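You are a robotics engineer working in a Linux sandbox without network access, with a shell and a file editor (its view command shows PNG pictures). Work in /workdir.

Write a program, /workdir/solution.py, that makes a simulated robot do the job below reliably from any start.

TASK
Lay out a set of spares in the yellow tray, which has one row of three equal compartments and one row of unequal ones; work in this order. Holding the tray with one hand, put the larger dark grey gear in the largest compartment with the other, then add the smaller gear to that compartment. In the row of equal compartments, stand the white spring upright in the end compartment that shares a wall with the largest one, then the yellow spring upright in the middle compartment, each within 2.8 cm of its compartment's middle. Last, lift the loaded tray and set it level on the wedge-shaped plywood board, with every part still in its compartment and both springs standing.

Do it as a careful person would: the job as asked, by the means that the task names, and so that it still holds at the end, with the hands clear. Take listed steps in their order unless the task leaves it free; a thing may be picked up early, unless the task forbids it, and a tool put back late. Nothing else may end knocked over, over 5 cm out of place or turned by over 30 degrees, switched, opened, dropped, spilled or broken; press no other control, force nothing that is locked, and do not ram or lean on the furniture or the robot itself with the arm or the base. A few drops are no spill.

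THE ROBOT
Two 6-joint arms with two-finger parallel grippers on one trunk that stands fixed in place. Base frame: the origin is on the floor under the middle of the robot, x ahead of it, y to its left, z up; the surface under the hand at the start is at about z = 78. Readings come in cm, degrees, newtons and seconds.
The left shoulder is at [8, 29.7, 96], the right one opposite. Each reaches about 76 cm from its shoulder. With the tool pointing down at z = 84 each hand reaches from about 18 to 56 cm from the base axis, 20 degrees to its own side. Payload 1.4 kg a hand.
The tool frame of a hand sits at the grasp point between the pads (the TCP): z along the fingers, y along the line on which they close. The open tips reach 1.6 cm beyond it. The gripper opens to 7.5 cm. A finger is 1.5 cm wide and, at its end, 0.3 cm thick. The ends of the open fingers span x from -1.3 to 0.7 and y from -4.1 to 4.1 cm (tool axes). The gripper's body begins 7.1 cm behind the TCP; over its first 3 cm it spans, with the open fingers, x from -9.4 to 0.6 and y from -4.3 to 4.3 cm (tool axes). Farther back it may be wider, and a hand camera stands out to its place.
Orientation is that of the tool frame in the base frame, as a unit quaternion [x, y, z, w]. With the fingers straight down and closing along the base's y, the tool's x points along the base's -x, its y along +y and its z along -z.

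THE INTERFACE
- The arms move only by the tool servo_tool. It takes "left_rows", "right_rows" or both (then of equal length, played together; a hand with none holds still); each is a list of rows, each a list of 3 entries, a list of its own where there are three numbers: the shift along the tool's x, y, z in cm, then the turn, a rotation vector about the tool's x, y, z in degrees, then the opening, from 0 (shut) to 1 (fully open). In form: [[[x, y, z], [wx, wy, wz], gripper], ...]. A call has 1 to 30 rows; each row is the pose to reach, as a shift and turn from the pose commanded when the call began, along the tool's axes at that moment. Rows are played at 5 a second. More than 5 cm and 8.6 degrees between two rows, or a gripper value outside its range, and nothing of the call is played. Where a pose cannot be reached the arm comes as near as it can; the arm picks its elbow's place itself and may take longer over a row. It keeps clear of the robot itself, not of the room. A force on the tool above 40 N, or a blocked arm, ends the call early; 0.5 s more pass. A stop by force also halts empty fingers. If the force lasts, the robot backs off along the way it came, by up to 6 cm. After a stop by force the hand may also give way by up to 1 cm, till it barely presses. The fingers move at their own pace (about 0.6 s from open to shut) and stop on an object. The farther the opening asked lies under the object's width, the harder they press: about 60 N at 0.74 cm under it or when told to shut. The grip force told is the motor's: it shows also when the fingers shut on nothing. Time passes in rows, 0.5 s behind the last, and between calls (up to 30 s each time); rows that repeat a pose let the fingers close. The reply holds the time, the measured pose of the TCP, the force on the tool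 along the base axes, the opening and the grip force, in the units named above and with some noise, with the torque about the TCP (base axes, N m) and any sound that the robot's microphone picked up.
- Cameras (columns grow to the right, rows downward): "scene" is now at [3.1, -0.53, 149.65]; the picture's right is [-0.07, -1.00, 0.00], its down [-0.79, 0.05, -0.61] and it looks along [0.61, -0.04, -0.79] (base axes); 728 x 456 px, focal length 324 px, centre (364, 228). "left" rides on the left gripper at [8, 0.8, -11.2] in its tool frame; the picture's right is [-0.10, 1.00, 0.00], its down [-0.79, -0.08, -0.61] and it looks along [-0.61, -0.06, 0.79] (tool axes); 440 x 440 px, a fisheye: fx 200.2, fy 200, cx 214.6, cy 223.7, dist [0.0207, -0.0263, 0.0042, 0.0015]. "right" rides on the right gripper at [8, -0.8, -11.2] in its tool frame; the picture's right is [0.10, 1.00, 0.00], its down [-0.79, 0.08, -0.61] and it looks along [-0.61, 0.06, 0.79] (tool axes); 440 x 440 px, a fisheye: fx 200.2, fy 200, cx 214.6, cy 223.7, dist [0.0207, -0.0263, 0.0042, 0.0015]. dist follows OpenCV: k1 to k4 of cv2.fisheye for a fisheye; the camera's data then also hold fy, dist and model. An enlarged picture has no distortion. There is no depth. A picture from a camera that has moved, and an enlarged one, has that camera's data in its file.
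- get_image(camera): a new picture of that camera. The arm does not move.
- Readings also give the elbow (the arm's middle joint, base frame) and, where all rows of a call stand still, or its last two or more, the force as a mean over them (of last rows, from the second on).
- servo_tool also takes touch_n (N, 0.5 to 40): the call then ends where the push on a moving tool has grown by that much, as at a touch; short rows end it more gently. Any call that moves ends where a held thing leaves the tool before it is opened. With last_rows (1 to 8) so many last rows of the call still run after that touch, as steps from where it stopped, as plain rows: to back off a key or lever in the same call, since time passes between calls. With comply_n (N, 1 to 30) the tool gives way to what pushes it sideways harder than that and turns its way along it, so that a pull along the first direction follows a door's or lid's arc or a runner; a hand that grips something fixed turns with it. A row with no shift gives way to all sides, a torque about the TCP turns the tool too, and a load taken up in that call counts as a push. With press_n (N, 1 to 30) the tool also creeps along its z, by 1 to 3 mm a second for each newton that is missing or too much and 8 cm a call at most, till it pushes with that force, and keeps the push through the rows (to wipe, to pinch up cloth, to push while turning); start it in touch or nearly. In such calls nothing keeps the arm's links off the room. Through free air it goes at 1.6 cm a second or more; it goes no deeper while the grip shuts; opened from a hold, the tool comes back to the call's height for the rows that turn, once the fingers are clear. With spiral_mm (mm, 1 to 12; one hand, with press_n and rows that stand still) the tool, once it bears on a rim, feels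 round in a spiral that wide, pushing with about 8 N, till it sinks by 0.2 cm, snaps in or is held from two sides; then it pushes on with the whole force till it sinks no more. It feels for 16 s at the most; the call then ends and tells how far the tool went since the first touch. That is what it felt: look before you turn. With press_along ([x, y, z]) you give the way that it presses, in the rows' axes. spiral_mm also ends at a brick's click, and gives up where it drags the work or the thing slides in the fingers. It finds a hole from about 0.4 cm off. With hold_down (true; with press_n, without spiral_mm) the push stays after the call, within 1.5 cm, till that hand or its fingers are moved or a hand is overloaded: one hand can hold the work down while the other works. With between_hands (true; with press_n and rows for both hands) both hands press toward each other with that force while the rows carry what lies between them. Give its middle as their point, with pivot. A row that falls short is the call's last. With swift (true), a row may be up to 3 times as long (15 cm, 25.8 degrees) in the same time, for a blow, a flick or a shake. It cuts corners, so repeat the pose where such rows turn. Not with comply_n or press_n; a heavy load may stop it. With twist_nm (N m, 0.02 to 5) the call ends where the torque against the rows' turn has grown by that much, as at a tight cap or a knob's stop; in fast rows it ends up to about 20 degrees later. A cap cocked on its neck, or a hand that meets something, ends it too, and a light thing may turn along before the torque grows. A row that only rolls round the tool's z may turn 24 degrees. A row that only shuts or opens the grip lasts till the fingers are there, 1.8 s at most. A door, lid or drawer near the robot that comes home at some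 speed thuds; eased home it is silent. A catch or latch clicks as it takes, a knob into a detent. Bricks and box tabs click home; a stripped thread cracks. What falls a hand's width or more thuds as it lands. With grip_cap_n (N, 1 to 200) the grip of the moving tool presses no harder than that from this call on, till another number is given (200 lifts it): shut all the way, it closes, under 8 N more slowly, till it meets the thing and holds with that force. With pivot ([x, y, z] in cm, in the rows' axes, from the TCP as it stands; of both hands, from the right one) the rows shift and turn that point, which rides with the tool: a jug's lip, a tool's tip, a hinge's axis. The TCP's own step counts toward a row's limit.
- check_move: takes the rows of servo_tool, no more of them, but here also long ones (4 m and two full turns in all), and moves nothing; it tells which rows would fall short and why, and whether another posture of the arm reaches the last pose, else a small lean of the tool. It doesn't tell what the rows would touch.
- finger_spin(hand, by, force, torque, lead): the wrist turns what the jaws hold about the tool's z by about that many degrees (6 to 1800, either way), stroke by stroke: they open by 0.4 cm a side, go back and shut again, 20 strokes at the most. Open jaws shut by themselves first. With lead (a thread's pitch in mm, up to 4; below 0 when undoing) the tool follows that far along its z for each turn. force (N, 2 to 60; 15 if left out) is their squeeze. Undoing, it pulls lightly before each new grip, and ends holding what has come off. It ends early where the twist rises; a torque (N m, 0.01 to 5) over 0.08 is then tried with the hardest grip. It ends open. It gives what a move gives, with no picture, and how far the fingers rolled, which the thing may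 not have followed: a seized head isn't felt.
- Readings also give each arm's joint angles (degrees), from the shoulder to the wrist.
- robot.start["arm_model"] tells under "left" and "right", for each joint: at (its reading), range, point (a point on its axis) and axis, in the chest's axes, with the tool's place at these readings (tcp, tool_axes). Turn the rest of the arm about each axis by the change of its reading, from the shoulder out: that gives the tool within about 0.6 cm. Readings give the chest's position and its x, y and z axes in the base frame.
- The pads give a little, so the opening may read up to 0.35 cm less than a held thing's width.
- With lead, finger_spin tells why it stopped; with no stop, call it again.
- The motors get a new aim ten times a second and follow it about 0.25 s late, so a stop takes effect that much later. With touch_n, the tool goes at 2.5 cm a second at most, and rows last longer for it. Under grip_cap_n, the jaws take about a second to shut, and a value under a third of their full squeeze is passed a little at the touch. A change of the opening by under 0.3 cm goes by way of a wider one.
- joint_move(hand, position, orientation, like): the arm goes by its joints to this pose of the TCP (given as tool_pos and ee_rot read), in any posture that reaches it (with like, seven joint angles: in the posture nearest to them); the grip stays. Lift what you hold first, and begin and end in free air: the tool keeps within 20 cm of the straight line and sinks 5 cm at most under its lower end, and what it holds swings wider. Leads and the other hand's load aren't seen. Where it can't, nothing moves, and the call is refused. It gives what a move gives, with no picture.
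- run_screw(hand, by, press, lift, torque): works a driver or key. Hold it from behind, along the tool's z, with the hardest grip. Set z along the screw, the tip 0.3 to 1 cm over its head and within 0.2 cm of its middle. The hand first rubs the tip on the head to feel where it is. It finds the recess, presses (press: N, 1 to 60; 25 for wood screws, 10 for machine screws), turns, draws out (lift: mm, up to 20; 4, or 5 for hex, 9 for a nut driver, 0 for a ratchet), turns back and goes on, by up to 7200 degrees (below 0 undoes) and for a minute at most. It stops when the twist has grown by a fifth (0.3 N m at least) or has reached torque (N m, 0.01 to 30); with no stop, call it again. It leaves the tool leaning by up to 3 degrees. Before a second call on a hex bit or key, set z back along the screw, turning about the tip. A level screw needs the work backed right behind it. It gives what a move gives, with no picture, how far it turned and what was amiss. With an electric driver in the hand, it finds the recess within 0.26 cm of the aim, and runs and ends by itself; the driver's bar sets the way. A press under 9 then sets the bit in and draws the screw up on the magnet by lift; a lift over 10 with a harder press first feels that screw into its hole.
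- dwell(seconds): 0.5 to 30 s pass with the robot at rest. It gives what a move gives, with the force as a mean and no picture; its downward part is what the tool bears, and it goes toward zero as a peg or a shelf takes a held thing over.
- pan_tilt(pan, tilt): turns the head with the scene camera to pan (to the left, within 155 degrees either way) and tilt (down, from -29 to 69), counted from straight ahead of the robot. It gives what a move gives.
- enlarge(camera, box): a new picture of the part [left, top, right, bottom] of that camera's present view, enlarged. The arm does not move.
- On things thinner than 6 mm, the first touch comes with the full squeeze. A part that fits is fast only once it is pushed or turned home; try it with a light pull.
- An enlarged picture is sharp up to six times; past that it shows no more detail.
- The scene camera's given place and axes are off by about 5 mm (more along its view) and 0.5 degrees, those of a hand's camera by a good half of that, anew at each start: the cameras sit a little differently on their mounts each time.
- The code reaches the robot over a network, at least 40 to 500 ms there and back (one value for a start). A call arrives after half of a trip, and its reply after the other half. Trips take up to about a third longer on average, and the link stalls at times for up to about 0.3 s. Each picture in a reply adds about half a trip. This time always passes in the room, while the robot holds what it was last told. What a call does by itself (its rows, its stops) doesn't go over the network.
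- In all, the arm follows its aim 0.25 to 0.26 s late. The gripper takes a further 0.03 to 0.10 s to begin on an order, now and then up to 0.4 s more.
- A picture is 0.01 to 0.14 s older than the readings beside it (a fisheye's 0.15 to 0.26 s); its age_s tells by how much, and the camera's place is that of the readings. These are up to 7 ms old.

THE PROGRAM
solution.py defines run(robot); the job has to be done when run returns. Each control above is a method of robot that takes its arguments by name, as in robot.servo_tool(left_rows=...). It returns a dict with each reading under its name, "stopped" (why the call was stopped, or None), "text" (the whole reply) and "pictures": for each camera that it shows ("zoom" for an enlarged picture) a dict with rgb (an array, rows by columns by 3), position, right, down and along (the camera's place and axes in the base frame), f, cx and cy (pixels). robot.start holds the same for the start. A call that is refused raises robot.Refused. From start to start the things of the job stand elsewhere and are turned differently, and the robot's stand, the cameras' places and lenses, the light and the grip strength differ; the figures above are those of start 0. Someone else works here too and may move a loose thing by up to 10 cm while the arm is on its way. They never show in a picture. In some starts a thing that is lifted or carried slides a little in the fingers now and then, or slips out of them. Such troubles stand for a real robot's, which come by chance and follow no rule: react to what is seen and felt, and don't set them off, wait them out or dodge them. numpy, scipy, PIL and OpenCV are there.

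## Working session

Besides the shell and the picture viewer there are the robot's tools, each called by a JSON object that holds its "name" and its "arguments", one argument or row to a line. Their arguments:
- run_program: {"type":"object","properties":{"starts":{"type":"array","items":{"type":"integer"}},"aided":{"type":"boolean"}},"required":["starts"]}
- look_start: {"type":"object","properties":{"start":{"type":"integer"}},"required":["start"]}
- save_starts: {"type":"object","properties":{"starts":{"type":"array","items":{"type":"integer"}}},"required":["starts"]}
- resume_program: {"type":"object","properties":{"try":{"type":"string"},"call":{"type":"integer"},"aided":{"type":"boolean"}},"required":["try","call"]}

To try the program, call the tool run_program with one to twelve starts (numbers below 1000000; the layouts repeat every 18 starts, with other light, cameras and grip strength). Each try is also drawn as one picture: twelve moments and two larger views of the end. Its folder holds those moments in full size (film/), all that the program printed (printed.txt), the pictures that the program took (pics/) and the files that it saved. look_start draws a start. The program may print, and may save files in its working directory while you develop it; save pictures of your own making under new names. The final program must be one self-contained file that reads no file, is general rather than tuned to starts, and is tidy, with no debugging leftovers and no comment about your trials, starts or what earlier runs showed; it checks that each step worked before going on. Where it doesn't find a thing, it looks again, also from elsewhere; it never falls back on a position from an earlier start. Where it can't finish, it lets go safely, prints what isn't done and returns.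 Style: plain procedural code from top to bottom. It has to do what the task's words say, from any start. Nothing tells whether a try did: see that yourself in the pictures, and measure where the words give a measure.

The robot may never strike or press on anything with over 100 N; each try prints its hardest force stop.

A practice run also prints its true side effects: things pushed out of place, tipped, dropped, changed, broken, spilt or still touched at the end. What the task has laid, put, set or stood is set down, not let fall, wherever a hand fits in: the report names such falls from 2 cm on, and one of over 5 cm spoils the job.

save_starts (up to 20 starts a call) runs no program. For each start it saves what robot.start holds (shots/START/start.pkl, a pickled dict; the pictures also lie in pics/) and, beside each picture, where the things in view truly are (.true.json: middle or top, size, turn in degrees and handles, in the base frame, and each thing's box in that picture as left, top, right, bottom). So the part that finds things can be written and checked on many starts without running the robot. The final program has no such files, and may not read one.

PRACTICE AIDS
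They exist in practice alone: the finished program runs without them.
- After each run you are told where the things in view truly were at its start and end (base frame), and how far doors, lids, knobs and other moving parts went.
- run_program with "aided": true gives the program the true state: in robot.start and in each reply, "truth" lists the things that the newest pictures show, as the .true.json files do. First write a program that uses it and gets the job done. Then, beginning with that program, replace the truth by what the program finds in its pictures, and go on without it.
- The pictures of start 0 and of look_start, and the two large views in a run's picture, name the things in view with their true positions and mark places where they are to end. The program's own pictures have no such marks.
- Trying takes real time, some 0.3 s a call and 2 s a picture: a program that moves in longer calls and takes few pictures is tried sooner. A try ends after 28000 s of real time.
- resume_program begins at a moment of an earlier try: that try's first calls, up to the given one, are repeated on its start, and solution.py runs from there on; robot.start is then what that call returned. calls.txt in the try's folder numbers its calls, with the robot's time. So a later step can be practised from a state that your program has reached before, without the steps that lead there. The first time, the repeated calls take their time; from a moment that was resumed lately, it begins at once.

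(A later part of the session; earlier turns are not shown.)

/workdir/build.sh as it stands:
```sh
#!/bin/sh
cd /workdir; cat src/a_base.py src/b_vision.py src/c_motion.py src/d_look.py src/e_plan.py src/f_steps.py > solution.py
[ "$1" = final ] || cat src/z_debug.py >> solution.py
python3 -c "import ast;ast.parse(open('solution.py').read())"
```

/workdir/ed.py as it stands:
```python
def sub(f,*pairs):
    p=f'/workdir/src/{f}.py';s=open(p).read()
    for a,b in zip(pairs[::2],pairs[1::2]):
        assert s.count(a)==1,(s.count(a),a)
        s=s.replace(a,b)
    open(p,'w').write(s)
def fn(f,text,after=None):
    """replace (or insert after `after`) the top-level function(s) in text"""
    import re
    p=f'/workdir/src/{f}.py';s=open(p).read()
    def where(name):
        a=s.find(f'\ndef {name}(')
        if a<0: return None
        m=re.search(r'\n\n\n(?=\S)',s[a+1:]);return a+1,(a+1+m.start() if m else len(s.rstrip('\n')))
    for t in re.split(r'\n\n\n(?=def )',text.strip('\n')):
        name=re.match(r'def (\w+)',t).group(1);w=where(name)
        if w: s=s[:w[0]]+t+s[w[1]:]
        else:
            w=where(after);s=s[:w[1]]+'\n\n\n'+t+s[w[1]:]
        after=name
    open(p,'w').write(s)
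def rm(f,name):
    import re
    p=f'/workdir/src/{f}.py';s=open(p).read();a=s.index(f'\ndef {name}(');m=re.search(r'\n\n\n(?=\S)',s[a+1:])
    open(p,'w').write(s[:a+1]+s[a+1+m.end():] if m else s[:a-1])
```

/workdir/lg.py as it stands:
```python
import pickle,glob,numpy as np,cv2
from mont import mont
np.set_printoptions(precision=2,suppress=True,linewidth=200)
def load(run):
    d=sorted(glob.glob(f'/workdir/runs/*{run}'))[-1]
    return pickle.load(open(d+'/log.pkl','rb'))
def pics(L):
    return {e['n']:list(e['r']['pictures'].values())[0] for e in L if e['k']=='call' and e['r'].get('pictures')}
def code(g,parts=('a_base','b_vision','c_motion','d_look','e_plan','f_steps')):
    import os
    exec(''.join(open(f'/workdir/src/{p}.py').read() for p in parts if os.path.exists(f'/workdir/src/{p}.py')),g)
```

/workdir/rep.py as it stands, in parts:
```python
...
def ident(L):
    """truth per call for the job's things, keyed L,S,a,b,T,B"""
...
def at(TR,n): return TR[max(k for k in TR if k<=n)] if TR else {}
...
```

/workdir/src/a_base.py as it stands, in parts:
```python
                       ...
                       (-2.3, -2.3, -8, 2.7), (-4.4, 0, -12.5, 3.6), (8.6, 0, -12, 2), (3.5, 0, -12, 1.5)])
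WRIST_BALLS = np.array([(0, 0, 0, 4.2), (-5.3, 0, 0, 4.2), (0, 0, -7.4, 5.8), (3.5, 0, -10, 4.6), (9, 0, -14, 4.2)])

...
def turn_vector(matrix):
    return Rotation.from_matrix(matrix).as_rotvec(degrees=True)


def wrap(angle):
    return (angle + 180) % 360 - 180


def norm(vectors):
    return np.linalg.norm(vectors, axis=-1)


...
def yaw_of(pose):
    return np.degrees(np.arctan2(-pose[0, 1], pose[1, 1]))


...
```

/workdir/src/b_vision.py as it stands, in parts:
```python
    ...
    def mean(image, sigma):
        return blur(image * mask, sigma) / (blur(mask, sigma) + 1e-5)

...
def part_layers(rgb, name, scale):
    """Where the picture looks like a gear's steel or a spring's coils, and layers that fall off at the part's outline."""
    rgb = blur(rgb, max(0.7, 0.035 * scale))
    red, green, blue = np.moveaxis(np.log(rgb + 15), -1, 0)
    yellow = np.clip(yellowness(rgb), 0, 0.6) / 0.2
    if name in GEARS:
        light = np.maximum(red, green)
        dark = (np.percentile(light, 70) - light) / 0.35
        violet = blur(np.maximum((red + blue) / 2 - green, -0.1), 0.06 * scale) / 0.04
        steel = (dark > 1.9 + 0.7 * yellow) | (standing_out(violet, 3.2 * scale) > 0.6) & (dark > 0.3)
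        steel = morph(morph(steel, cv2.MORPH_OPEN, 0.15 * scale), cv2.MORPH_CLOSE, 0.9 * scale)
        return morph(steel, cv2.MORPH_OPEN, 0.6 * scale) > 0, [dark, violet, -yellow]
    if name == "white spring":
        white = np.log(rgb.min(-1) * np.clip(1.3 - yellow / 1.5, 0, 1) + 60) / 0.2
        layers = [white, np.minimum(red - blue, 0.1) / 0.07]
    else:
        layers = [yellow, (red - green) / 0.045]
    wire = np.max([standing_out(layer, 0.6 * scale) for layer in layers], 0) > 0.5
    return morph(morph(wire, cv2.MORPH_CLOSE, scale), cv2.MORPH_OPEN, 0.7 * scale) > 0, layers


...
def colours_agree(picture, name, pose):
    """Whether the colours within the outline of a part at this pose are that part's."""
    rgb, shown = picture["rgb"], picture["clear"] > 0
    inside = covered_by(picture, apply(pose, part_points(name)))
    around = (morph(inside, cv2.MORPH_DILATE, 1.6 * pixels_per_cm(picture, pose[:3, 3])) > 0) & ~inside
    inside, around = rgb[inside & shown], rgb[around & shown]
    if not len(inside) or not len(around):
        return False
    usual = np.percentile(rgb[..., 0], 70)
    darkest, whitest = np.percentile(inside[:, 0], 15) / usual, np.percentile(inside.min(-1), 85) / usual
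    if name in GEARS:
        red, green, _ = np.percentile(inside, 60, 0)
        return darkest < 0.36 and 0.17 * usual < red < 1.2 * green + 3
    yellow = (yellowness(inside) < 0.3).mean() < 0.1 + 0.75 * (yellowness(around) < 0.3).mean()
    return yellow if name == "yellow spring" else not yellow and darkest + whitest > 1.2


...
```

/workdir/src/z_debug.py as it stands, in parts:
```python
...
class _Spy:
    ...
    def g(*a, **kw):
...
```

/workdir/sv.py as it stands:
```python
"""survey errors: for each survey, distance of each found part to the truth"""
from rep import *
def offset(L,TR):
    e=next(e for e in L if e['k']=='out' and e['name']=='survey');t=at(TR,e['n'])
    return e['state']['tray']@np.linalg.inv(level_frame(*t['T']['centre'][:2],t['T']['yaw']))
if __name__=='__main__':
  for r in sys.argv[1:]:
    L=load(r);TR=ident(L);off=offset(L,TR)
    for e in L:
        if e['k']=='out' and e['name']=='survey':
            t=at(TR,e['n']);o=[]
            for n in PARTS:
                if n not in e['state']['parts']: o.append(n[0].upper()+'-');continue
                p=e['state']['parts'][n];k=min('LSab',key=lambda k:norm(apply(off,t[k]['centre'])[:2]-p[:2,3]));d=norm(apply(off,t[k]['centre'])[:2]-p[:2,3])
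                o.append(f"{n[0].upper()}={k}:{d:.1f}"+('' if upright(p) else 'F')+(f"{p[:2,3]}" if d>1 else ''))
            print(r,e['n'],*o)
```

{"name": "run_program", "arguments": {
  "starts": [8,9,10,11,12,13],
  "aided": true
}}

```text
start 8: the program ran to its end; ended at 32 s after 18 calls; force stops 0; side effects: none; picture: runs/011_start8/film.png
truly, at the start (base frame, cm): pinion gear middle [37.4, -0.7, 78.7], turned 151.0 degrees; parts tray middle [51.2, 10.2, 79.5], turned -153.0 degrees; parts tray large compartment top [46.3, 11.2, 78.2], turned -153.0 degrees; pinion gear middle [44.8, 27.1, 78.7], turned 115.0 degrees; shock spring middle [45.4, 31.5, 80.2], turned 16.0 degrees; parts tray top [51.2, 10.2, 78.4], turned -153.0 degrees; shock spring middle [39.4, 41.8, 80.2], turned -63.0 degrees; plywood offcut middle [43.3, -20.2, 78.4], turned -135.0 degrees; insulating tape middle [46.0, 47.2, 78.9], turned -90.0 degrees
truly, at the end (base frame, cm): pinion gear middle [37.4, -0.7, 78.7], turned 151.0 degrees; parts tray middle [51.2, 10.2, 79.5], turned -153.0 degrees; parts tray large compartment top [46.3, 11.2, 78.2], turned -153.0 degrees; pinion gear middle [44.8, 27.1, 78.7], turned 115.0 degrees; shock spring middle [45.4, 31.5, 80.2], turned 16.0 degrees; parts tray top [51.2, 10.2, 78.4], turned -153.0 degrees; shock spring middle [39.4, 41.8, 80.2], turned -63.0 degrees; plywood offcut middle [43.3, -20.2, 78.4], turned -135.0 degrees; dry grass stalk middle [69.7, -24.8, 78.4], turned -112.0 degrees; insulating tape middle [46.0, 47.2, 78.9], turned -90.0 degrees; hex driver middle [75.3, -42.0, 79.2], turned -2.0 degrees; hex driver middle [75.0, -45.2, 79.2], turned 1.0 degrees; plastic shaving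 middle [73.1, -22.5, 78.4], turned -112.0 degrees; hex driver middle [74.7, -48.4, 79.2], turned 4.0 degrees; rear left wheel nut middle [75.0, -17.6, 88.0], turned -90.0 degrees; rear left wheel middle [77.2, -17.6, 88.0], turned -90.0 degrees
truly, parts that move: motor fan rotor turns from 0 (shut) to 360 (open) degrees: 0 at the start, 0 to 0 on the way, 0 at the end; rear left body pad turns from -12 (shut) to 12 (open) degrees: -0 at the start, -0 to -0 on the way, -0 at the end
Traceback (most recent call last):
  File "solution.py", line 1724, in run
    _run(_Spy(robot))
    ~~~~^^^^^^^^^^^^^
  File "solution.py", line 1654, in run
    search_by_hand(world)
    ~~~~~~~~~~~~~~^^^^^^^
  File "solution.py", line 1710, in g
    r = f(*a, **kw)
  File "solution.py", line 1429, in search_by_hand
    cameras = apply_each(poses, HAND_CAMERA[None])[:, 0]
                                ^^^^^^^^^^^
NameError: name 'HAND_CAMERA' is not defined

start 9: the program ran to its end; ended at 31 s after 18 calls; force stops 0; side effects: none; picture: runs/011_start9/film.png
truly, at the start (base frame, cm): pinion gear middle [63.2, -12.6, 78.7], turned 128.0 degrees; parts tray middle [57.3, 7.1, 79.5], turned 154.0 degrees; parts tray large compartment top [55.2, 11.7, 78.2], turned 154.0 degrees; pinion gear middle [57.8, 22.7, 78.7], turned 109.0 degrees; shock spring middle [53.8, 32.3, 80.2], turned 122.0 degrees; parts tray top [57.3, 7.1, 78.4], turned 154.0 degrees; shock spring middle [43.7, 10.6, 80.2], turned -140.0 degrees; plywood offcut middle [55.5, -27.7, 78.4], turned 119.0 degrees; insulating tape middle [56.0, 39.4, 78.9], turned -90.0 degrees
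truly, at the end (base frame, cm): pinion gear middle [63.2, -12.6, 78.7], turned 128.0 degrees; parts tray middle [57.3, 7.1, 79.5], turned 154.0 degrees; parts tray large compartment top [55.2, 11.7, 78.2], turned 154.0 degrees; pinion gear middle [57.8, 22.7, 78.7], turned 109.0 degrees; shock spring middle [53.8, 32.3, 80.2], turned 122.0 degrees; parts tray top [57.3, 7.1, 78.4], turned 154.0 degrees; shock spring middle [43.7, 10.6, 80.2], turned -140.0 degrees; plywood offcut middle [55.5, -27.7, 78.4], turned 119.0 degrees; hex driver middle [85.3, -47.0, 79.2], turned -2.0 degrees; hex driver middle [85.0, -50.2, 79.2], turned 1.0 degrees; hex driver middle [84.7, -53.4, 79.2], turned 4.0 degrees; rear left wheel nut middle [85.0, -22.6, 88.0], turned -90.0 degrees; rear left wheel middle [87.2, -22.6, 88.0], turned -90.0 degrees; rear left tyre warmer middle [87.2, -22.6, 87.9], turned -90.0 degrees; wheel wrench middle [81.0, -61.0, 79.3], turned -6.0 degrees; rear left body pad middle [90.0, -28.4, 95.5], turned to -0.0 degrees (shut -12.0, open 12.0)
truly, parts that move: front left steering knuckle turns from -18 (shut) to 18 (open) degrees: 0 at the start, 0 to 0 on the way, 0 at the end; rear left body pad turns from -12 (shut) to 12 (open) degrees: -0 at the start, -0 to -0 on the way, -0 at the end
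Traceback (most recent call last):
  File "solution.py", line 1724, in run
    _run(_Spy(robot))
    ~~~~^^^^^^^^^^^^^
  File "solution.py", line 1654, in run
    search_by_hand(world)
    ~~~~~~~~~~~~~~^^^^^^^
  File "solution.py", line 1710, in g
    r = f(*a, **kw)
  File "solution.py", line 1429, in search_by_hand
    cameras = apply_each(poses, HAND_CAMERA[None])[:, 0]
                                ^^^^^^^^^^^
NameError: name 'HAND_CAMERA' is not defined

start 10: the program ran to its end; ended at 30 s after 18 calls; force stops 0; side effects: none; picture: runs/011_start10/film.png
truly, at the start (base frame, cm): pinion gear middle [34.6, 0.8, 78.7], turned -52.0 degrees; parts tray middle [49.5, 8.8, 79.5], turned 70.0 degrees; parts tray large compartment top [53.9, 11.3, 78.2], turned 70.0 degrees; pinion gear middle [56.0, 52.2, 78.7], turned -161.0 degrees; shock spring middle [44.3, 33.4, 80.2], turned 63.0 degrees; parts tray top [49.5, 8.8, 78.4], turned 70.0 degrees; shock spring middle [38.2, 33.5, 80.2], turned -30.0 degrees; plywood offcut middle [50.4, -12.9, 78.4], turned -70.0 degrees; insulating tape middle [46.0, 57.8, 78.9], turned -90.0 degrees
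truly, at the end (base frame, cm): pinion gear middle [34.6, 0.8, 78.7], turned -52.0 degrees; parts tray middle [49.5, 8.8, 79.5], turned 70.0 degrees; parts tray large compartment top [53.9, 11.3, 78.2], turned 70.0 degrees; pinion gear middle [56.0, 52.2, 78.7], turned -161.0 degrees; shock spring middle [44.3, 33.4, 80.2], turned 63.0 degrees; parts tray top [49.5, 8.8, 78.4], turned 70.0 degrees; shock spring middle [38.2, 33.5, 80.2], turned -30.0 degrees; plywood offcut middle [50.4, -12.9, 78.4], turned -70.0 degrees; dry grass stalk middle [69.7, -19.7, 78.4], turned -112.0 degrees; hex driver middle [75.3, -37.0, 79.2], turned -2.0 degrees; hex driver middle [75.0, -40.2, 79.2], turned 1.0 degrees; hex driver middle [74.7, -43.4, 79.2], turned 4.0 degrees; rear left wheel nut middle [75.0, -12.6, 88.0], turned -90.0 degrees; wheel wrench middle [71.0, -51.0, 79.3], turned -6.0 degrees; rear left wheel middle [77.2, -12.6, 88.0], turned -90.0 degrees; rear left tyre warmer middle [77.2, -12.6, 87.9], turned -90.0 degrees
truly, parts that move: motor fan rotor turns from 0 (shut) to 360 (open) degrees: 0 at the start, 0 to 0 on the way, 0 at the end; rear left body pad turns from -12 (shut) to 12 (open) degrees: -0 at the start, -0 to -0 on the way, -0 at the end
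Traceback (most recent call last):
  File "solution.py", line 1724, in run
    _run(_Spy(robot))
    ~~~~^^^^^^^^^^^^^
  File "solution.py", line 1654, in run
    search_by_hand(world)
    ~~~~~~~~~~~~~~^^^^^^^
  File "solution.py", line 1710, in g
    r = f(*a, **kw)
  File "solution.py", line 1429, in search_by_hand
    cameras = apply_each(poses, HAND_CAMERA[None])[:, 0]
                                ^^^^^^^^^^^
NameError: name 'HAND_CAMERA' is not defined

start 11: the program ran to its end; ended at 25 s after 18 calls; force stops 0; side effects: none; picture: runs/011_start11/film.png
truly, at the start (base frame, cm): pinion gear middle [39.7, -4.1, 78.7], turned -92.0 degrees; parts tray middle [59.0, 5.0, 79.5], turned -46.0 degrees; parts tray large compartment top [59.4, 0.0, 78.2], turned -46.0 degrees; pinion gear middle [57.9, 20.7, 78.7], turned -25.0 degrees; shock spring middle [54.7, 32.4, 80.2], turned 20.0 degrees; parts tray top [59.0, 5.0, 78.4], turned -46.0 degrees; shock spring middle [53.1, 28.2, 80.2], turned -140.0 degrees; plywood offcut middle [49.6, -28.1, 78.4], turned -119.0 degrees; insulating tape middle [51.0, 42.4, 78.9], turned -90.0 degrees
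truly, at the end (base frame, cm): pinion gear middle [39.7, -4.1, 78.7], turned -92.0 degrees; parts tray middle [59.0, 5.0, 79.5], turned -46.0 degrees; parts tray large compartment top [59.4, 0.0, 78.2], turned -46.0 degrees; pinion gear middle [57.9, 20.7, 78.7], turned -25.0 degrees; shock spring middle [54.7, 32.4, 80.2], turned 20.0 degrees; parts tray top [59.0, 5.0, 78.4], turned -46.0 degrees; shock spring middle [53.1, 28.2, 80.2], turned -140.0 degrees; plywood offcut middle [49.6, -28.1, 78.4], turned -119.0 degrees; hex driver middle [80.3, -47.0, 79.2], turned -2.0 degrees; hex driver middle [80.0, -50.2, 79.2], turned 1.0 degrees; hex driver middle [79.7, -53.4, 79.2], turned 4.0 degrees; rear left wheel nut middle [80.0, -22.6, 88.0], turned -90.0 degrees; rear left wheel middle [82.2, -22.6, 88.0], turned -90.0 degrees; rear left tyre warmer middle [82.1, -22.6, 87.9], turned -90.0 degrees; wheel wrench middle [76.0, -61.0, 79.3], turned -6.0 degrees
Traceback (most recent call last):
  File "solution.py", line 1724, in run
    _run(_Spy(robot))
    ~~~~^^^^^^^^^^^^^
  File "solution.py", line 1654, in run
    search_by_hand(world)
    ~~~~~~~~~~~~~~^^^^^^^
  File "solution.py", line 1710, in g
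    r = f(*a, **kw)
  File "solution.py", line 1429, in search_by_hand
    cameras = apply_each(poses, HAND_CAMERA[None])[:, 0]
                                ^^^^^^^^^^^
NameError: name 'HAND_CAMERA' is not defined

start 12: the program ran to its end; ended at 30 s after 18 calls; force stops 0; side effects: none; picture: runs/011_start12/film.png
truly, at the start (base frame, cm): pinion gear middle [44.5, -16.6, 78.7], turned -11.0 degrees; parts tray middle [59.4, -3.2, 79.5], turned 23.0 degrees; parts tray large compartment top [64.2, -4.7, 78.2], turned 23.0 degrees; pinion gear middle [50.7, 14.8, 78.7], turned -104.0 degrees; shock spring middle [50.8, 19.2, 80.2], turned -149.0 degrees; parts tray top [59.4, -3.2, 78.4], turned 23.0 degrees; shock spring middle [40.9, 24.2, 80.2], turned -63.0 degrees; plywood offcut middle [46.3, -35.8, 78.4], turned -178.0 degrees; insulating tape middle [51.0, 32.2, 78.9], turned -90.0 degrees
truly, at the end (base frame, cm): pinion gear middle [44.5, -16.6, 78.7], turned -11.0 degrees; parts tray middle [59.4, -3.2, 79.5], turned 23.0 degrees; parts tray large compartment top [64.2, -4.7, 78.2], turned 23.0 degrees; pinion gear middle [50.7, 14.8, 78.7], turned -104.0 degrees; shock spring middle [50.8, 19.2, 80.2], turned -149.0 degrees; parts tray top [59.4, -3.2, 78.4], turned 23.0 degrees; shock spring middle [40.9, 24.2, 80.2], turned -63.0 degrees; plywood offcut middle [46.3, -35.8, 78.4], turned -178.0 degrees; dry grass stalk middle [74.7, -24.8, 78.4], turned -112.0 degrees; hex driver middle [80.3, -42.0, 79.2], turned -2.0 degrees; plastic shaving middle [78.1, -22.5, 78.4], turned -112.0 degrees; hex driver middle [80.0, -45.2, 79.2], turned 1.0 degrees; rear left wheel nut middle [80.0, -17.6, 88.0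], turned -90.0 degrees; hex driver middle [79.7, -48.4, 79.2], turned 4.0 degrees; rear left wheel middle [82.2, -17.6, 88.0], turned -90.0 degrees; rear left tyre warmer middle [82.1, -17.6, 87.9], turned -90.0 degrees
truly, parts that move: motor fan rotor turns from 0 (shut) to 360 (open) degrees: 0 at the start, 0 to 0 on the way, 0 at the end; rear left body pad turns from -12 (shut) to 12 (open) degrees: -0 at the start, -0 to -0 on the way, -0 at the end
Traceback (most recent call last):
  File "solution.py", line 1724, in run
    _run(_Spy(robot))
    ~~~~^^^^^^^^^^^^^
  File "solution.py", line 1654, in run
    search_by_hand(world)
    ~~~~~~~~~~~~~~^^^^^^^
  File "solution.py", line 1710, in g
    r = f(*a, **kw)
  File "solution.py", line 1429, in search_by_hand
    cameras = apply_each(poses, HAND_CAMERA[None])[:, 0]
                                ^^^^^^^^^^^
NameError: name 'HAND_CAMERA' is not defined

start 13: the program ran to its end; ended at 28 s after 18 calls; force stops 0; side effects: none; picture: runs/011_start13/film.png
truly, at the start (base frame, cm): pinion gear middle [60.4, -15.5, 78.7], turned 126.0 degrees; parts tray middle [60.0, 4.8, 79.5], turned 179.0 degrees; parts tray large compartment top [56.1, 8.0, 78.2], turned 179.0 degrees; pinion gear middle [44.4, 14.9, 78.7], turned -57.0 degrees; shock spring middle [54.2, 15.1, 80.2], turned -55.0 degrees; parts tray top [60.0, 4.8, 78.4], turned 179.0 degrees; shock spring middle [48.9, 16.2, 80.2], turned 133.0 degrees; plywood offcut middle [55.0, -31.9, 78.4], turned 3.0 degrees; insulating tape middle [52.1, 38.0, 78.9], turned -90.0 degrees
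truly, at the end (base frame, cm): pinion gear middle [60.4, -15.5, 78.7], turned 126.0 degrees; parts tray middle [60.0, 4.8, 79.5], turned 179.0 degrees; parts tray large compartment top [56.1, 8.0, 78.2], turned 179.0 degrees; pinion gear middle [44.4, 14.9, 78.7], turned -57.0 degrees; shock spring middle [54.2, 15.1, 80.2], turned -55.0 degrees; parts tray top [60.0, 4.8, 78.4], turned 179.0 degrees; shock spring middle [48.9, 16.2, 80.2], turned 133.0 degrees; plywood offcut middle [55.0, -31.9, 78.4], turned 3.0 degrees; rear left wheel nut middle [85.0, -17.6, 88.0], turned -90.0 degrees
truly, parts that move: front left steering knuckle turns from -18 (shut) to 18 (open) degrees: 0 at the start, 0 to 0 on the way, 0 at the end
Traceback (most recent call last):
  File "solution.py", line 1724, in run
    _run(_Spy(robot))
    ~~~~^^^^^^^^^^^^^
  File "solution.py", line 1654, in run
    search_by_hand(world)
    ~~~~~~~~~~~~~~^^^^^^^
  File "solution.py", line 1710, in g
    r = f(*a, **kw)
  File "solution.py", line 1429, in search_by_hand
    cameras = apply_each(poses, HAND_CAMERA[None])[:, 0]
                                ^^^^^^^^^^^
NameError: name 'HAND_CAMERA' is not defined
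```

```bash
cd /workdir && cat > lint.py <<'E'
import ast,builtins,dis,sys,re
s=''.join(open(f'src/{p}.py').read() for p in ('a_base','b_vision','c_motion','d_look','e_plan','f_steps'))
c=compile(s,'s','exec');g={};exec(c,g);used=set()
def walk(c):
    for i in dis.get_instructions(c):
        if i.opname in('LOAD_GLOBAL','LOAD_NAME'):
            used.add(i.argval)
            if i.argval not in g and not hasattr(builtins,i.argval): print('UNDEFINED',i.argval,'in',c.co_name)
    for k in c.co_consts:
        if hasattr(k,'co_code'): walk(k)
walk(c)
un=[k for k in g if k not in used and k not in('run','__builtins__','__doc__')]
if un: print('unused',un)
import inspect
for n in ast.walk(ast.parse(s)):
    if isinstance(n,ast.Call) and isinstance(n.func,ast.Name) and inspect.isfunction(g.get(n.func.id)) and not any(isinstance(a,ast.Starred) for a in n.args):
        try: inspect.signature(g[n.func.id]).bind(*n.args,**{k.arg:0 for k in n.keywords if k.arg})
        except TypeError as e: print('CALL',n.func.id,n.lineno,e)
E
echo 'python3 lint.py' >> build.sh
python3 - <<'E'
from ed import *
sub('a_base','WRIST_BALLS =','HAND_CAMERA = np.array([8.0, 0.0, -11.2])\nWRIST_BALLS =')
E
./build.sh; python3 sv.py 011_start{8,9,10,11,12,13}; python3 mk.py runs/011*; python3 tp.py s 011
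```

```text
011_start8 8 L=L:0.0 S=S:0.1 W=a:0.1 Y=b:0.1
011_start9 8 L=L:0.1 S=S:0.1 W=a:0.2 Y=b:0.1
011_start10 8 L=L:0.4 S=S:1.0[55.57 54.78] W=a:0.4 Y=b:0.3
011_start11 8 L=L:0.1 S=S:0.2 W=a:0.2 Y=b:0.2
011_start12 8 L=L:0.1 S=S:0.1 W=a:0.1 Y=b:0.1
011_start13 8 L=L:0.2 S=S:0.1 W=a:0.0 Y=b:0.1
WRONG 11/10:8 smaller gear
head larger gear true 47 80 83 85 93 97 | false 55 52 48 47 46 43
head smaller gear true 0 86 87 87 91 96 | false 62 62 50 43 36 27
head white spring true 70 88 88 88 92 94 | false 23 19 16 14 14 9
head yellow spring true 84 89 97 98 99 99 | false 5 0 0 0 0 0
cpu 6.3 8.6
7 pictures
```

View /workdir/v/a.png

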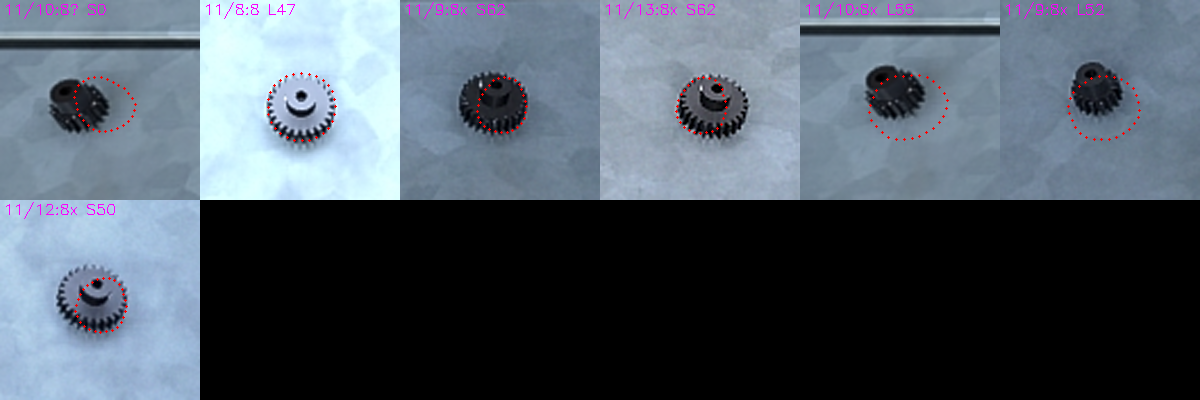

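```bash
cd /workdir && cat > t8.py <<'E'
from rep import *
for r in sys.argv[1:]:
    r=os.path.basename(r);L=load(r);TR=ident(L)
    e=next(e for e in L if e['k']=='out' and e['name']=='survey');t=at(TR,e['n']);s=e['state']
    A=np.array([p[:2,3] for p in s['parts'].values()]+[s['tray'][:2,3]]);o=s['tray'][:2,3]-t['T']['centre'][:2]
    B=np.array([min((t[k]['centre'][:2] for k in 'LSabT'),key=lambda c:norm(c+o-a)) for a in A])
    a,b=(X@[1,1j] for X in(A,B));a=a-a.mean();b=b-b.mean();k=(a*b.conj()).sum()/(abs(b)**2).sum()
    f=[x for x in L if x['k']=='out' and x['name']=='fit_tray' and len(x['a'])==5][0]
    print(r,f"scale {abs(k):.3f} rot {np.degrees(np.angle(k)):.1f} res {abs(a-k*b).max():.2f} dyaw {wrap(yaw_of(s['tray'])-t['T']['yaw']):.1f} fix",s['head_fix'][:3,3],turn_vector(s['head_fix'][:3,:3]),f"{f['r'][1]:.2f}")
E
python3 t8.py runs/010* runs/011*
python3 - <<'E'
from ed import *
sub('b_vision','> 0.6) & (dark > 0.3)','> 0.6) & (dark > -0.2)','return darkest < 0.36 and 0.17','return np.percentile(inside[:, 0], 6) < 0.3 * usual and 0.17')
E
python3 tp.py sh
```

```text
010_start1 scale 1.001 rot 0.2 res 0.05 dyaw 0.4 fix [-0.   -0.28 -0.41] [ 0.01 -0.2   0.14] 0.99
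010_start2 scale 1.000 rot -0.6 res 0.08 dyaw -0.3 fix [-0.   -0.39 -0.57] [ 0.57  0.26 -0.17] 1.00
010_start4 scale 1.947 rot 29.7 res 22.00 dyaw -0.5 fix [-0.    0.31  0.46] [ 0.11 -0.5   0.34] 0.92
010_start5 scale 1.899 rot 2.3 res 25.97 dyaw -0.4 fix [ 0.   -0.06 -0.09] [ 0.26  0.21 -0.14] 0.99
010_start6 scale 1.010 rot -0.6 res 0.43 dyaw 0.6 fix [0.   0.37 0.55] [-0.33 -0.07  0.05] 0.99
010_start7 scale 0.999 rot 0.7 res 0.02 dyaw 0.7 fix [-0.    0.11  0.17] [ 0.16 -0.25  0.17] 0.99
011_start10 scale 1.020 rot -0.4 res 0.18 dyaw -0.8 fix [-0.   -0.72 -1.07] [-0.76 -0.97  0.65] 0.95
011_start11 scale 0.997 rot 0.0 res 0.04 dyaw -0.3 fix [ 0.   -0.86 -1.28] [-0.21  0.27 -0.18] 0.96
011_start12 scale 1.002 rot -0.4 res 0.09 dyaw -0.6 fix [-0.   -0.01 -0.01] [-0.68 -0.06  0.04] 0.98
011_start13 scale 1.000 rot -0.4 res 0.04 dyaw -0.1 fix [0.   0.42 0.62] [-0.15 -0.21  0.14] 0.99
011_start8 scale 0.998 rot -0.2 res 0.03 dyaw -0.1 fix [0.   0.41 0.6 ] [ 0.42 -0.56  0.38] 0.99
011_start9 scale 1.001 rot 0.5 res 0.03 dyaw 0.1 fix [0.   0.67 0.99] [-0.34  0.04 -0.03] 0.98
WRONG 11/10:8 smaller gear
WRONG 11/8:8 larger gear
hand larger gear true 0 0 58 76 80 85 86 86 | false 0 0 0 0 0 0 0
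hand smaller gear true 0 0 66 70 86 88 88 88 | false 0 0 0 0
hand white spring true 0 69 71 79 80 85 90 90 | false
hand yellow spring true 70 72 74 100 100 100 100 100 | false
head larger gear true 0 80 81 81 82 83 83 84 | false 80 58 55 54 54 52 51 51
head smaller gear true 0 75 80 80 83 85 86 87 | false 74 73 72 67 62 62 57 56
head white spring true 68 69 70 85 85 85 86 87 | false 49 48 47 43 38 38 38 33
head yellow spring true 65 67 68 70 71 84 89 94 | false 56 18 16 15 14 13 9 8
cpu 7.0 11.6
30 pictures
```

```bash
cd /workdir && ls && wc -l src/*.py && cat src/a_base.py
```

```text
an1.py
build.sh
dbg.py
ds
e1.py
ed.py
fit0.py
fr.py
hh.py
hh2.py
kin.py
lg.py
lint.py
mk.py
mont.py
off.py
offall.sh
pics
reg0.py
rep.py
runs
shots
show.py
sl.py
solution.py
src
start0
sv.py
t1.py
t2.py
t3.py
t4.py
t5.py
t6.py
t7.py
t8.py
tab.py
tp.py
tv.py
tv2.py
tv3.py
tv4.py
tv5.py
util.py
v
  211 src/a_base.py
  516 src/b_vision.py
  166 src/c_motion.py
  215 src/d_look.py
  264 src/e_plan.py
  296 src/f_steps.py
  124 src/probe.py
   23 src/probe2.py
   63 src/z_debug.py
 1878 total
"""Lay out two gears and two springs in the yellow tray and set the tray on the plywood board.

The head camera maps the bench from above. Each hand camera is matched to the mottled pattern of that map,
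which tells where the fingers truly are. Lengths are in cm, angles in degrees, poses are 4 x 4 matrices.
"""
from contextlib import suppress

import cv2
import numpy as np
from scipy import ndimage
from scipy.optimize import least_squares
from scipy.spatial.distance import cdist
from scipy.spatial.transform import Rotation

BENCH = 78.0
SIDE = {"left": 1, "right": -1}
FULL_OPEN = 7.5
JOINT_LAG = np.array([0.22, 0.55, 0.6, 0.5, 0.25, 0.33])
LEAST_ELBOW_BEND = 33.0
ROW_LIMITS = np.array([4.8, 8.3])
HOVER, TRAY_LIFT, TRAVEL_HEIGHT, PARK_HEIGHT = 3.7, 2.2, 9.0, 20.0
PART_GRIP, PINCH_OPENING, LEAST_WALL, LEAST_PART = 20, 2.0, 0.05, 0.5

# The tray's frame: x along its length toward the largest compartment, y toward the equal row, z up from its foot.
TRAY_HALF = np.array([8.0, 6.4])
TRAY_HEIGHT, TRAY_FLOOR, TRAY_CORNER, TRAY_TAPER = 3.1, 0.35, 0.8, 0.25
CROSS_WALLS = [((2.6, 0), (2.6, 6.3)), ((-2.6, 0), (-2.6, 6.3)), ((0.1, -6.3), (0.1, 0)), ((-4.6, -6.3), (-4.6, 0))]
LONG_WALLS = [((-7.9, y), (7.9, y)) for y in (-6.3, 0, 6.3)]
END_WALLS = [((x, -6.3), (x, 6.3)) for x in (-7.9, 7.9)]
WALLS = np.array(CROSS_WALLS + LONG_WALLS + END_WALLS, float)
CELLS = np.array([((x0, -6.2), (x1, -0.1)) for x0, x1 in ((0.2, 7.8), (-4.5, 0.0), (-7.8, -4.7))]
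                 + [((x0, 0.1), (x1, 6.2)) for x0, x1 in ((2.7, 7.8), (-2.5, 2.5), (-7.8, -2.7))])
# Where a wall can be pinched: x, y, the way it runs and how far it leans to the right of that way.
DRAFT = 4.5
PINCH_PLACES = ([(x, 6.15, 180, DRAFT) for x in (-5.1, 0, 5.1)] + [(x, -6.15, 0, DRAFT) for x in (-2.25, 2.6, 5.2)]
                + [(side * 7.75, y, side * 90, DRAFT) for side in (-1, 1) for y in (-3.1, 3.1)]
                + [(x, (y0 + y1) / 2, 90, 0) for (x, y0), (_, y1) in CROSS_WALLS] + [(5.1, 0, 0, 0)])
PINCH_HEIGHT = 1.3
LOADED_MIDDLE = np.array([1.8, -1.0, 0.0])
BOARD_THICKNESS = 0.8
CLUTTER_HEIGHT, SEARCH_DEPTH, FREE_DEPTH = 3.0, 34.0, 41.0
HEAD_TILT = 56
TIP_BOX = [140, 160, 290, 310]
ARM_GAP, TRAY_MOVE_COST, ROUNDS = 0.8, 0.4, 8

# rings: (radius, height over the middle) of the circles that bound a part; cell: its compartment.
SPRING = dict(radius=1.05, height=4.5, rings=((1.05, -2.25), (1.05, 2.25)))
PARTS = {
    "larger gear": dict(radius=1.33, height=1.5, rings=((1.33, -0.75), (1.33, -0.1), (0.65, 0.75)), cell=CELLS[0]),
    "smaller gear": dict(radius=0.94, height=1.5, rings=((0.94, -0.75), (0.94, -0.1), (0.65, 0.75)), cell=CELLS[0]),
    "white spring": dict(SPRING, cell=CELLS[3]),
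    "yellow spring": dict(SPRING, cell=CELLS[4]),
}
GEARS = ("larger gear", "smaller gear")
SPRINGS = ("white spring", "yellow spring")

# A finger in the tool's axes: z, x of its slanted edge, x of its straight edge, thickness.
FINGER = np.array([(1.6, -0.6, 0.6, 0.3), (0.0, -1.6, 0.6, 0.6), (-2.0, -3.4, 0.6, 1.3),
                   (-4.2, -5.4, 0.6, 1.9), (-5.8, -9.4, 0.6, 2.3)])
# Balls (x, y, z, radius) round a hand, in the tool's axes, and round the wrist, in those of the arm's last link.
HAND_BALLS = np.array([(-0.5, 0, -0.5, 2.2), (-2, 0, -4, 3), (-7, 3, -8, 2.7), (-7, -3, -8, 2.7), (-2.3, 2.3, -8, 2.7),
                       (-2.3, -2.3, -8, 2.7), (-4.4, 0, -12.5, 3.6), (8.6, 0, -12, 2), (3.5, 0, -12, 1.5)])
HAND_CAMERA = np.array([8.0, 0.0, -11.2])
WRIST_BALLS = np.array([(0, 0, 0, 4.2), (-5.3, 0, 0, 4.2), (0, 0, -7.4, 5.8), (3.5, 0, -10, 4.6), (9, 0, -14, 4.2)])


class Mishap(Exception):
    """A step went wrong; it may work after another look."""


class Unseen(Mishap):
    """Something was not found."""


# ---------------------------------------------------------------- geometry

def turn(vector):
    return Rotation.from_rotvec(vector, degrees=True).as_matrix()


def turn_vector(matrix):
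    return Rotation.from_matrix(matrix).as_rotvec(degrees=True)


def wrap(angle):
    return (angle + 180) % 360 - 180


def norm(vectors):
    return np.linalg.norm(vectors, axis=-1)


def frame(position, rotation=np.eye(3)):
    pose = np.eye(4)
    pose[:3, :3], pose[:3, 3] = rotation, position
    return pose


def level_frame(x, y, yaw, z=BENCH):
    c, s = np.cos(np.radians(yaw)), np.sin(np.radians(yaw))
    return np.array([[c, -s, 0, x], [s, c, 0, y], [0, 0, 1, z], [0, 0, 0, 1]])


def yaw_of(pose):
    return np.degrees(np.arctan2(-pose[0, 1], pose[1, 1]))


def apply(pose, points):
    return np.asarray(points) @ pose[:3, :3].T + pose[:3, 3]


def apply_each(poses, points):
    return points @ np.swapaxes(poses[..., :3, :3], -1, -2) + poses[..., None, :3, 3]


def shifted(pose, by):
    return frame(by) @ pose


def raised(pose, by):
    return shifted(pose, [0, 0, by])


def nudge(change, pivot):
    """The rigid motion that turns by change[3:] about the pivot and then shifts by change[:3]."""
    rotation = turn(change[3:])
    return frame(pivot + change[:3] - rotation @ pivot, rotation)


def between(start, end, shares):
    poses = np.tile(np.eye(4), (len(shares), 1, 1))
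    poses[:, :3, :3] = start[:3, :3] @ turn(np.outer(shares, turn_vector(start[:3, :3].T @ end[:3, :3])))
    poses[:, :3, 3] = start[:3, 3] + np.outer(shares, end[:3, 3] - start[:3, 3])
    return poses


def apart(first, second):
    """The distance and the angle between two poses."""
    return norm(first[:3, 3] - second[:3, 3]), norm(turn_vector(first[:3, :3].T @ second[:3, :3]))


def close_to(first, second, distance, angle):
    return all(np.array(apart(first, second)) < (distance, angle))


def lattice(*axes):
    return np.stack(np.meshgrid(*axes, indexing="ij"), -1).reshape(-1, len(axes))


def span(reach, step):
    count = int(round(reach / step))
    return np.arange(-count, count + 1) * step


def part_points(name, count=24):
    a = np.linspace(0, 2 * np.pi, count, endpoint=False)
    return np.vstack([np.stack([r * np.cos(a), r * np.sin(a), np.full(count, z)], 1) for r, z in PARTS[name]["rings"]])


def finger_corners(width, side, sections=FINGER):
    return np.array([(x, side * (width / 2 + t), z) for z, x0, x1, thick in sections
                     for x in (x0, x1) for t in (0, thick)])


def tray_rim(step):
    """Points round the tray's foot, with their outward normals."""
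    inner = TRAY_HALF - TRAY_CORNER
    points, normals = [], []
    for axis in (0, 1):
        for side in (-1, 1):
            for along in np.linspace(-inner[1 - axis], inner[1 - axis], int(2 * inner[1 - axis] / step) + 1):
                points.append(np.roll([side * TRAY_HALF[axis], along], axis))
                normals.append(np.roll([side, 0.0], axis))
    for corner in lattice((-1, 1), (-1, 1)):
        normals.append(corner / np.sqrt(2))
        points.append(corner * inner + TRAY_CORNER * normals[-1])
    return np.pad(points, ((0, 0), (0, 1))), np.pad(normals, ((0, 0), (0, 1)))


def tray_points():
    return np.vstack([tray_rim(1.5)[0], lattice(span(6, 2), span(4, 2), [0])])


def outside_tray(tray, points):
    """How far points lie outside the tray's footprint; below zero inside."""
    over = abs(apply(np.linalg.inv(tray), points)[..., :2]) - (TRAY_HALF - TRAY_CORNER)
    return norm(np.maximum(over, 0)) + np.minimum(over.max(-1), 0) - TRAY_CORNER


def wall_room(points):
    """How far points in the tray's frame are from its walls."""
    x, y, z = np.moveaxis(points, -1, 0)
    beside = np.full(x.shape, np.inf)
    for (x0, y0), (x1, y1) in WALLS:
        beside = np.minimum(beside, np.maximum(np.maximum(x0 - x, x - x1), np.maximum(y0 - y, y - y1)))
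    return np.maximum(beside - 0.1, z - TRAY_HEIGHT)


def outside_board(corners, points):
    """How far points lie outside the board's outline; below zero inside."""
    sides = np.roll(corners, -1, 0) - corners
    normals = sides[:, ::-1] * [1, -1] / norm(sides)[:, None]
    normals *= np.sign(((corners - corners.mean(0)) * normals).sum(1, keepdims=True))
    return (points[..., :2] @ normals.T - (corners * normals).sum(1)).max(-1)


def board_middle(corners):
    """The middle of the board where it is widest."""
    first, last = corners[list(np.unravel_index(cdist(corners, corners).argmax(), (len(corners),) * 2))]
    across = corners @ ((last - first)[::-1] * [1, -1])
    return (corners[across.argmin()] + corners[across.argmax()]) / 2
```

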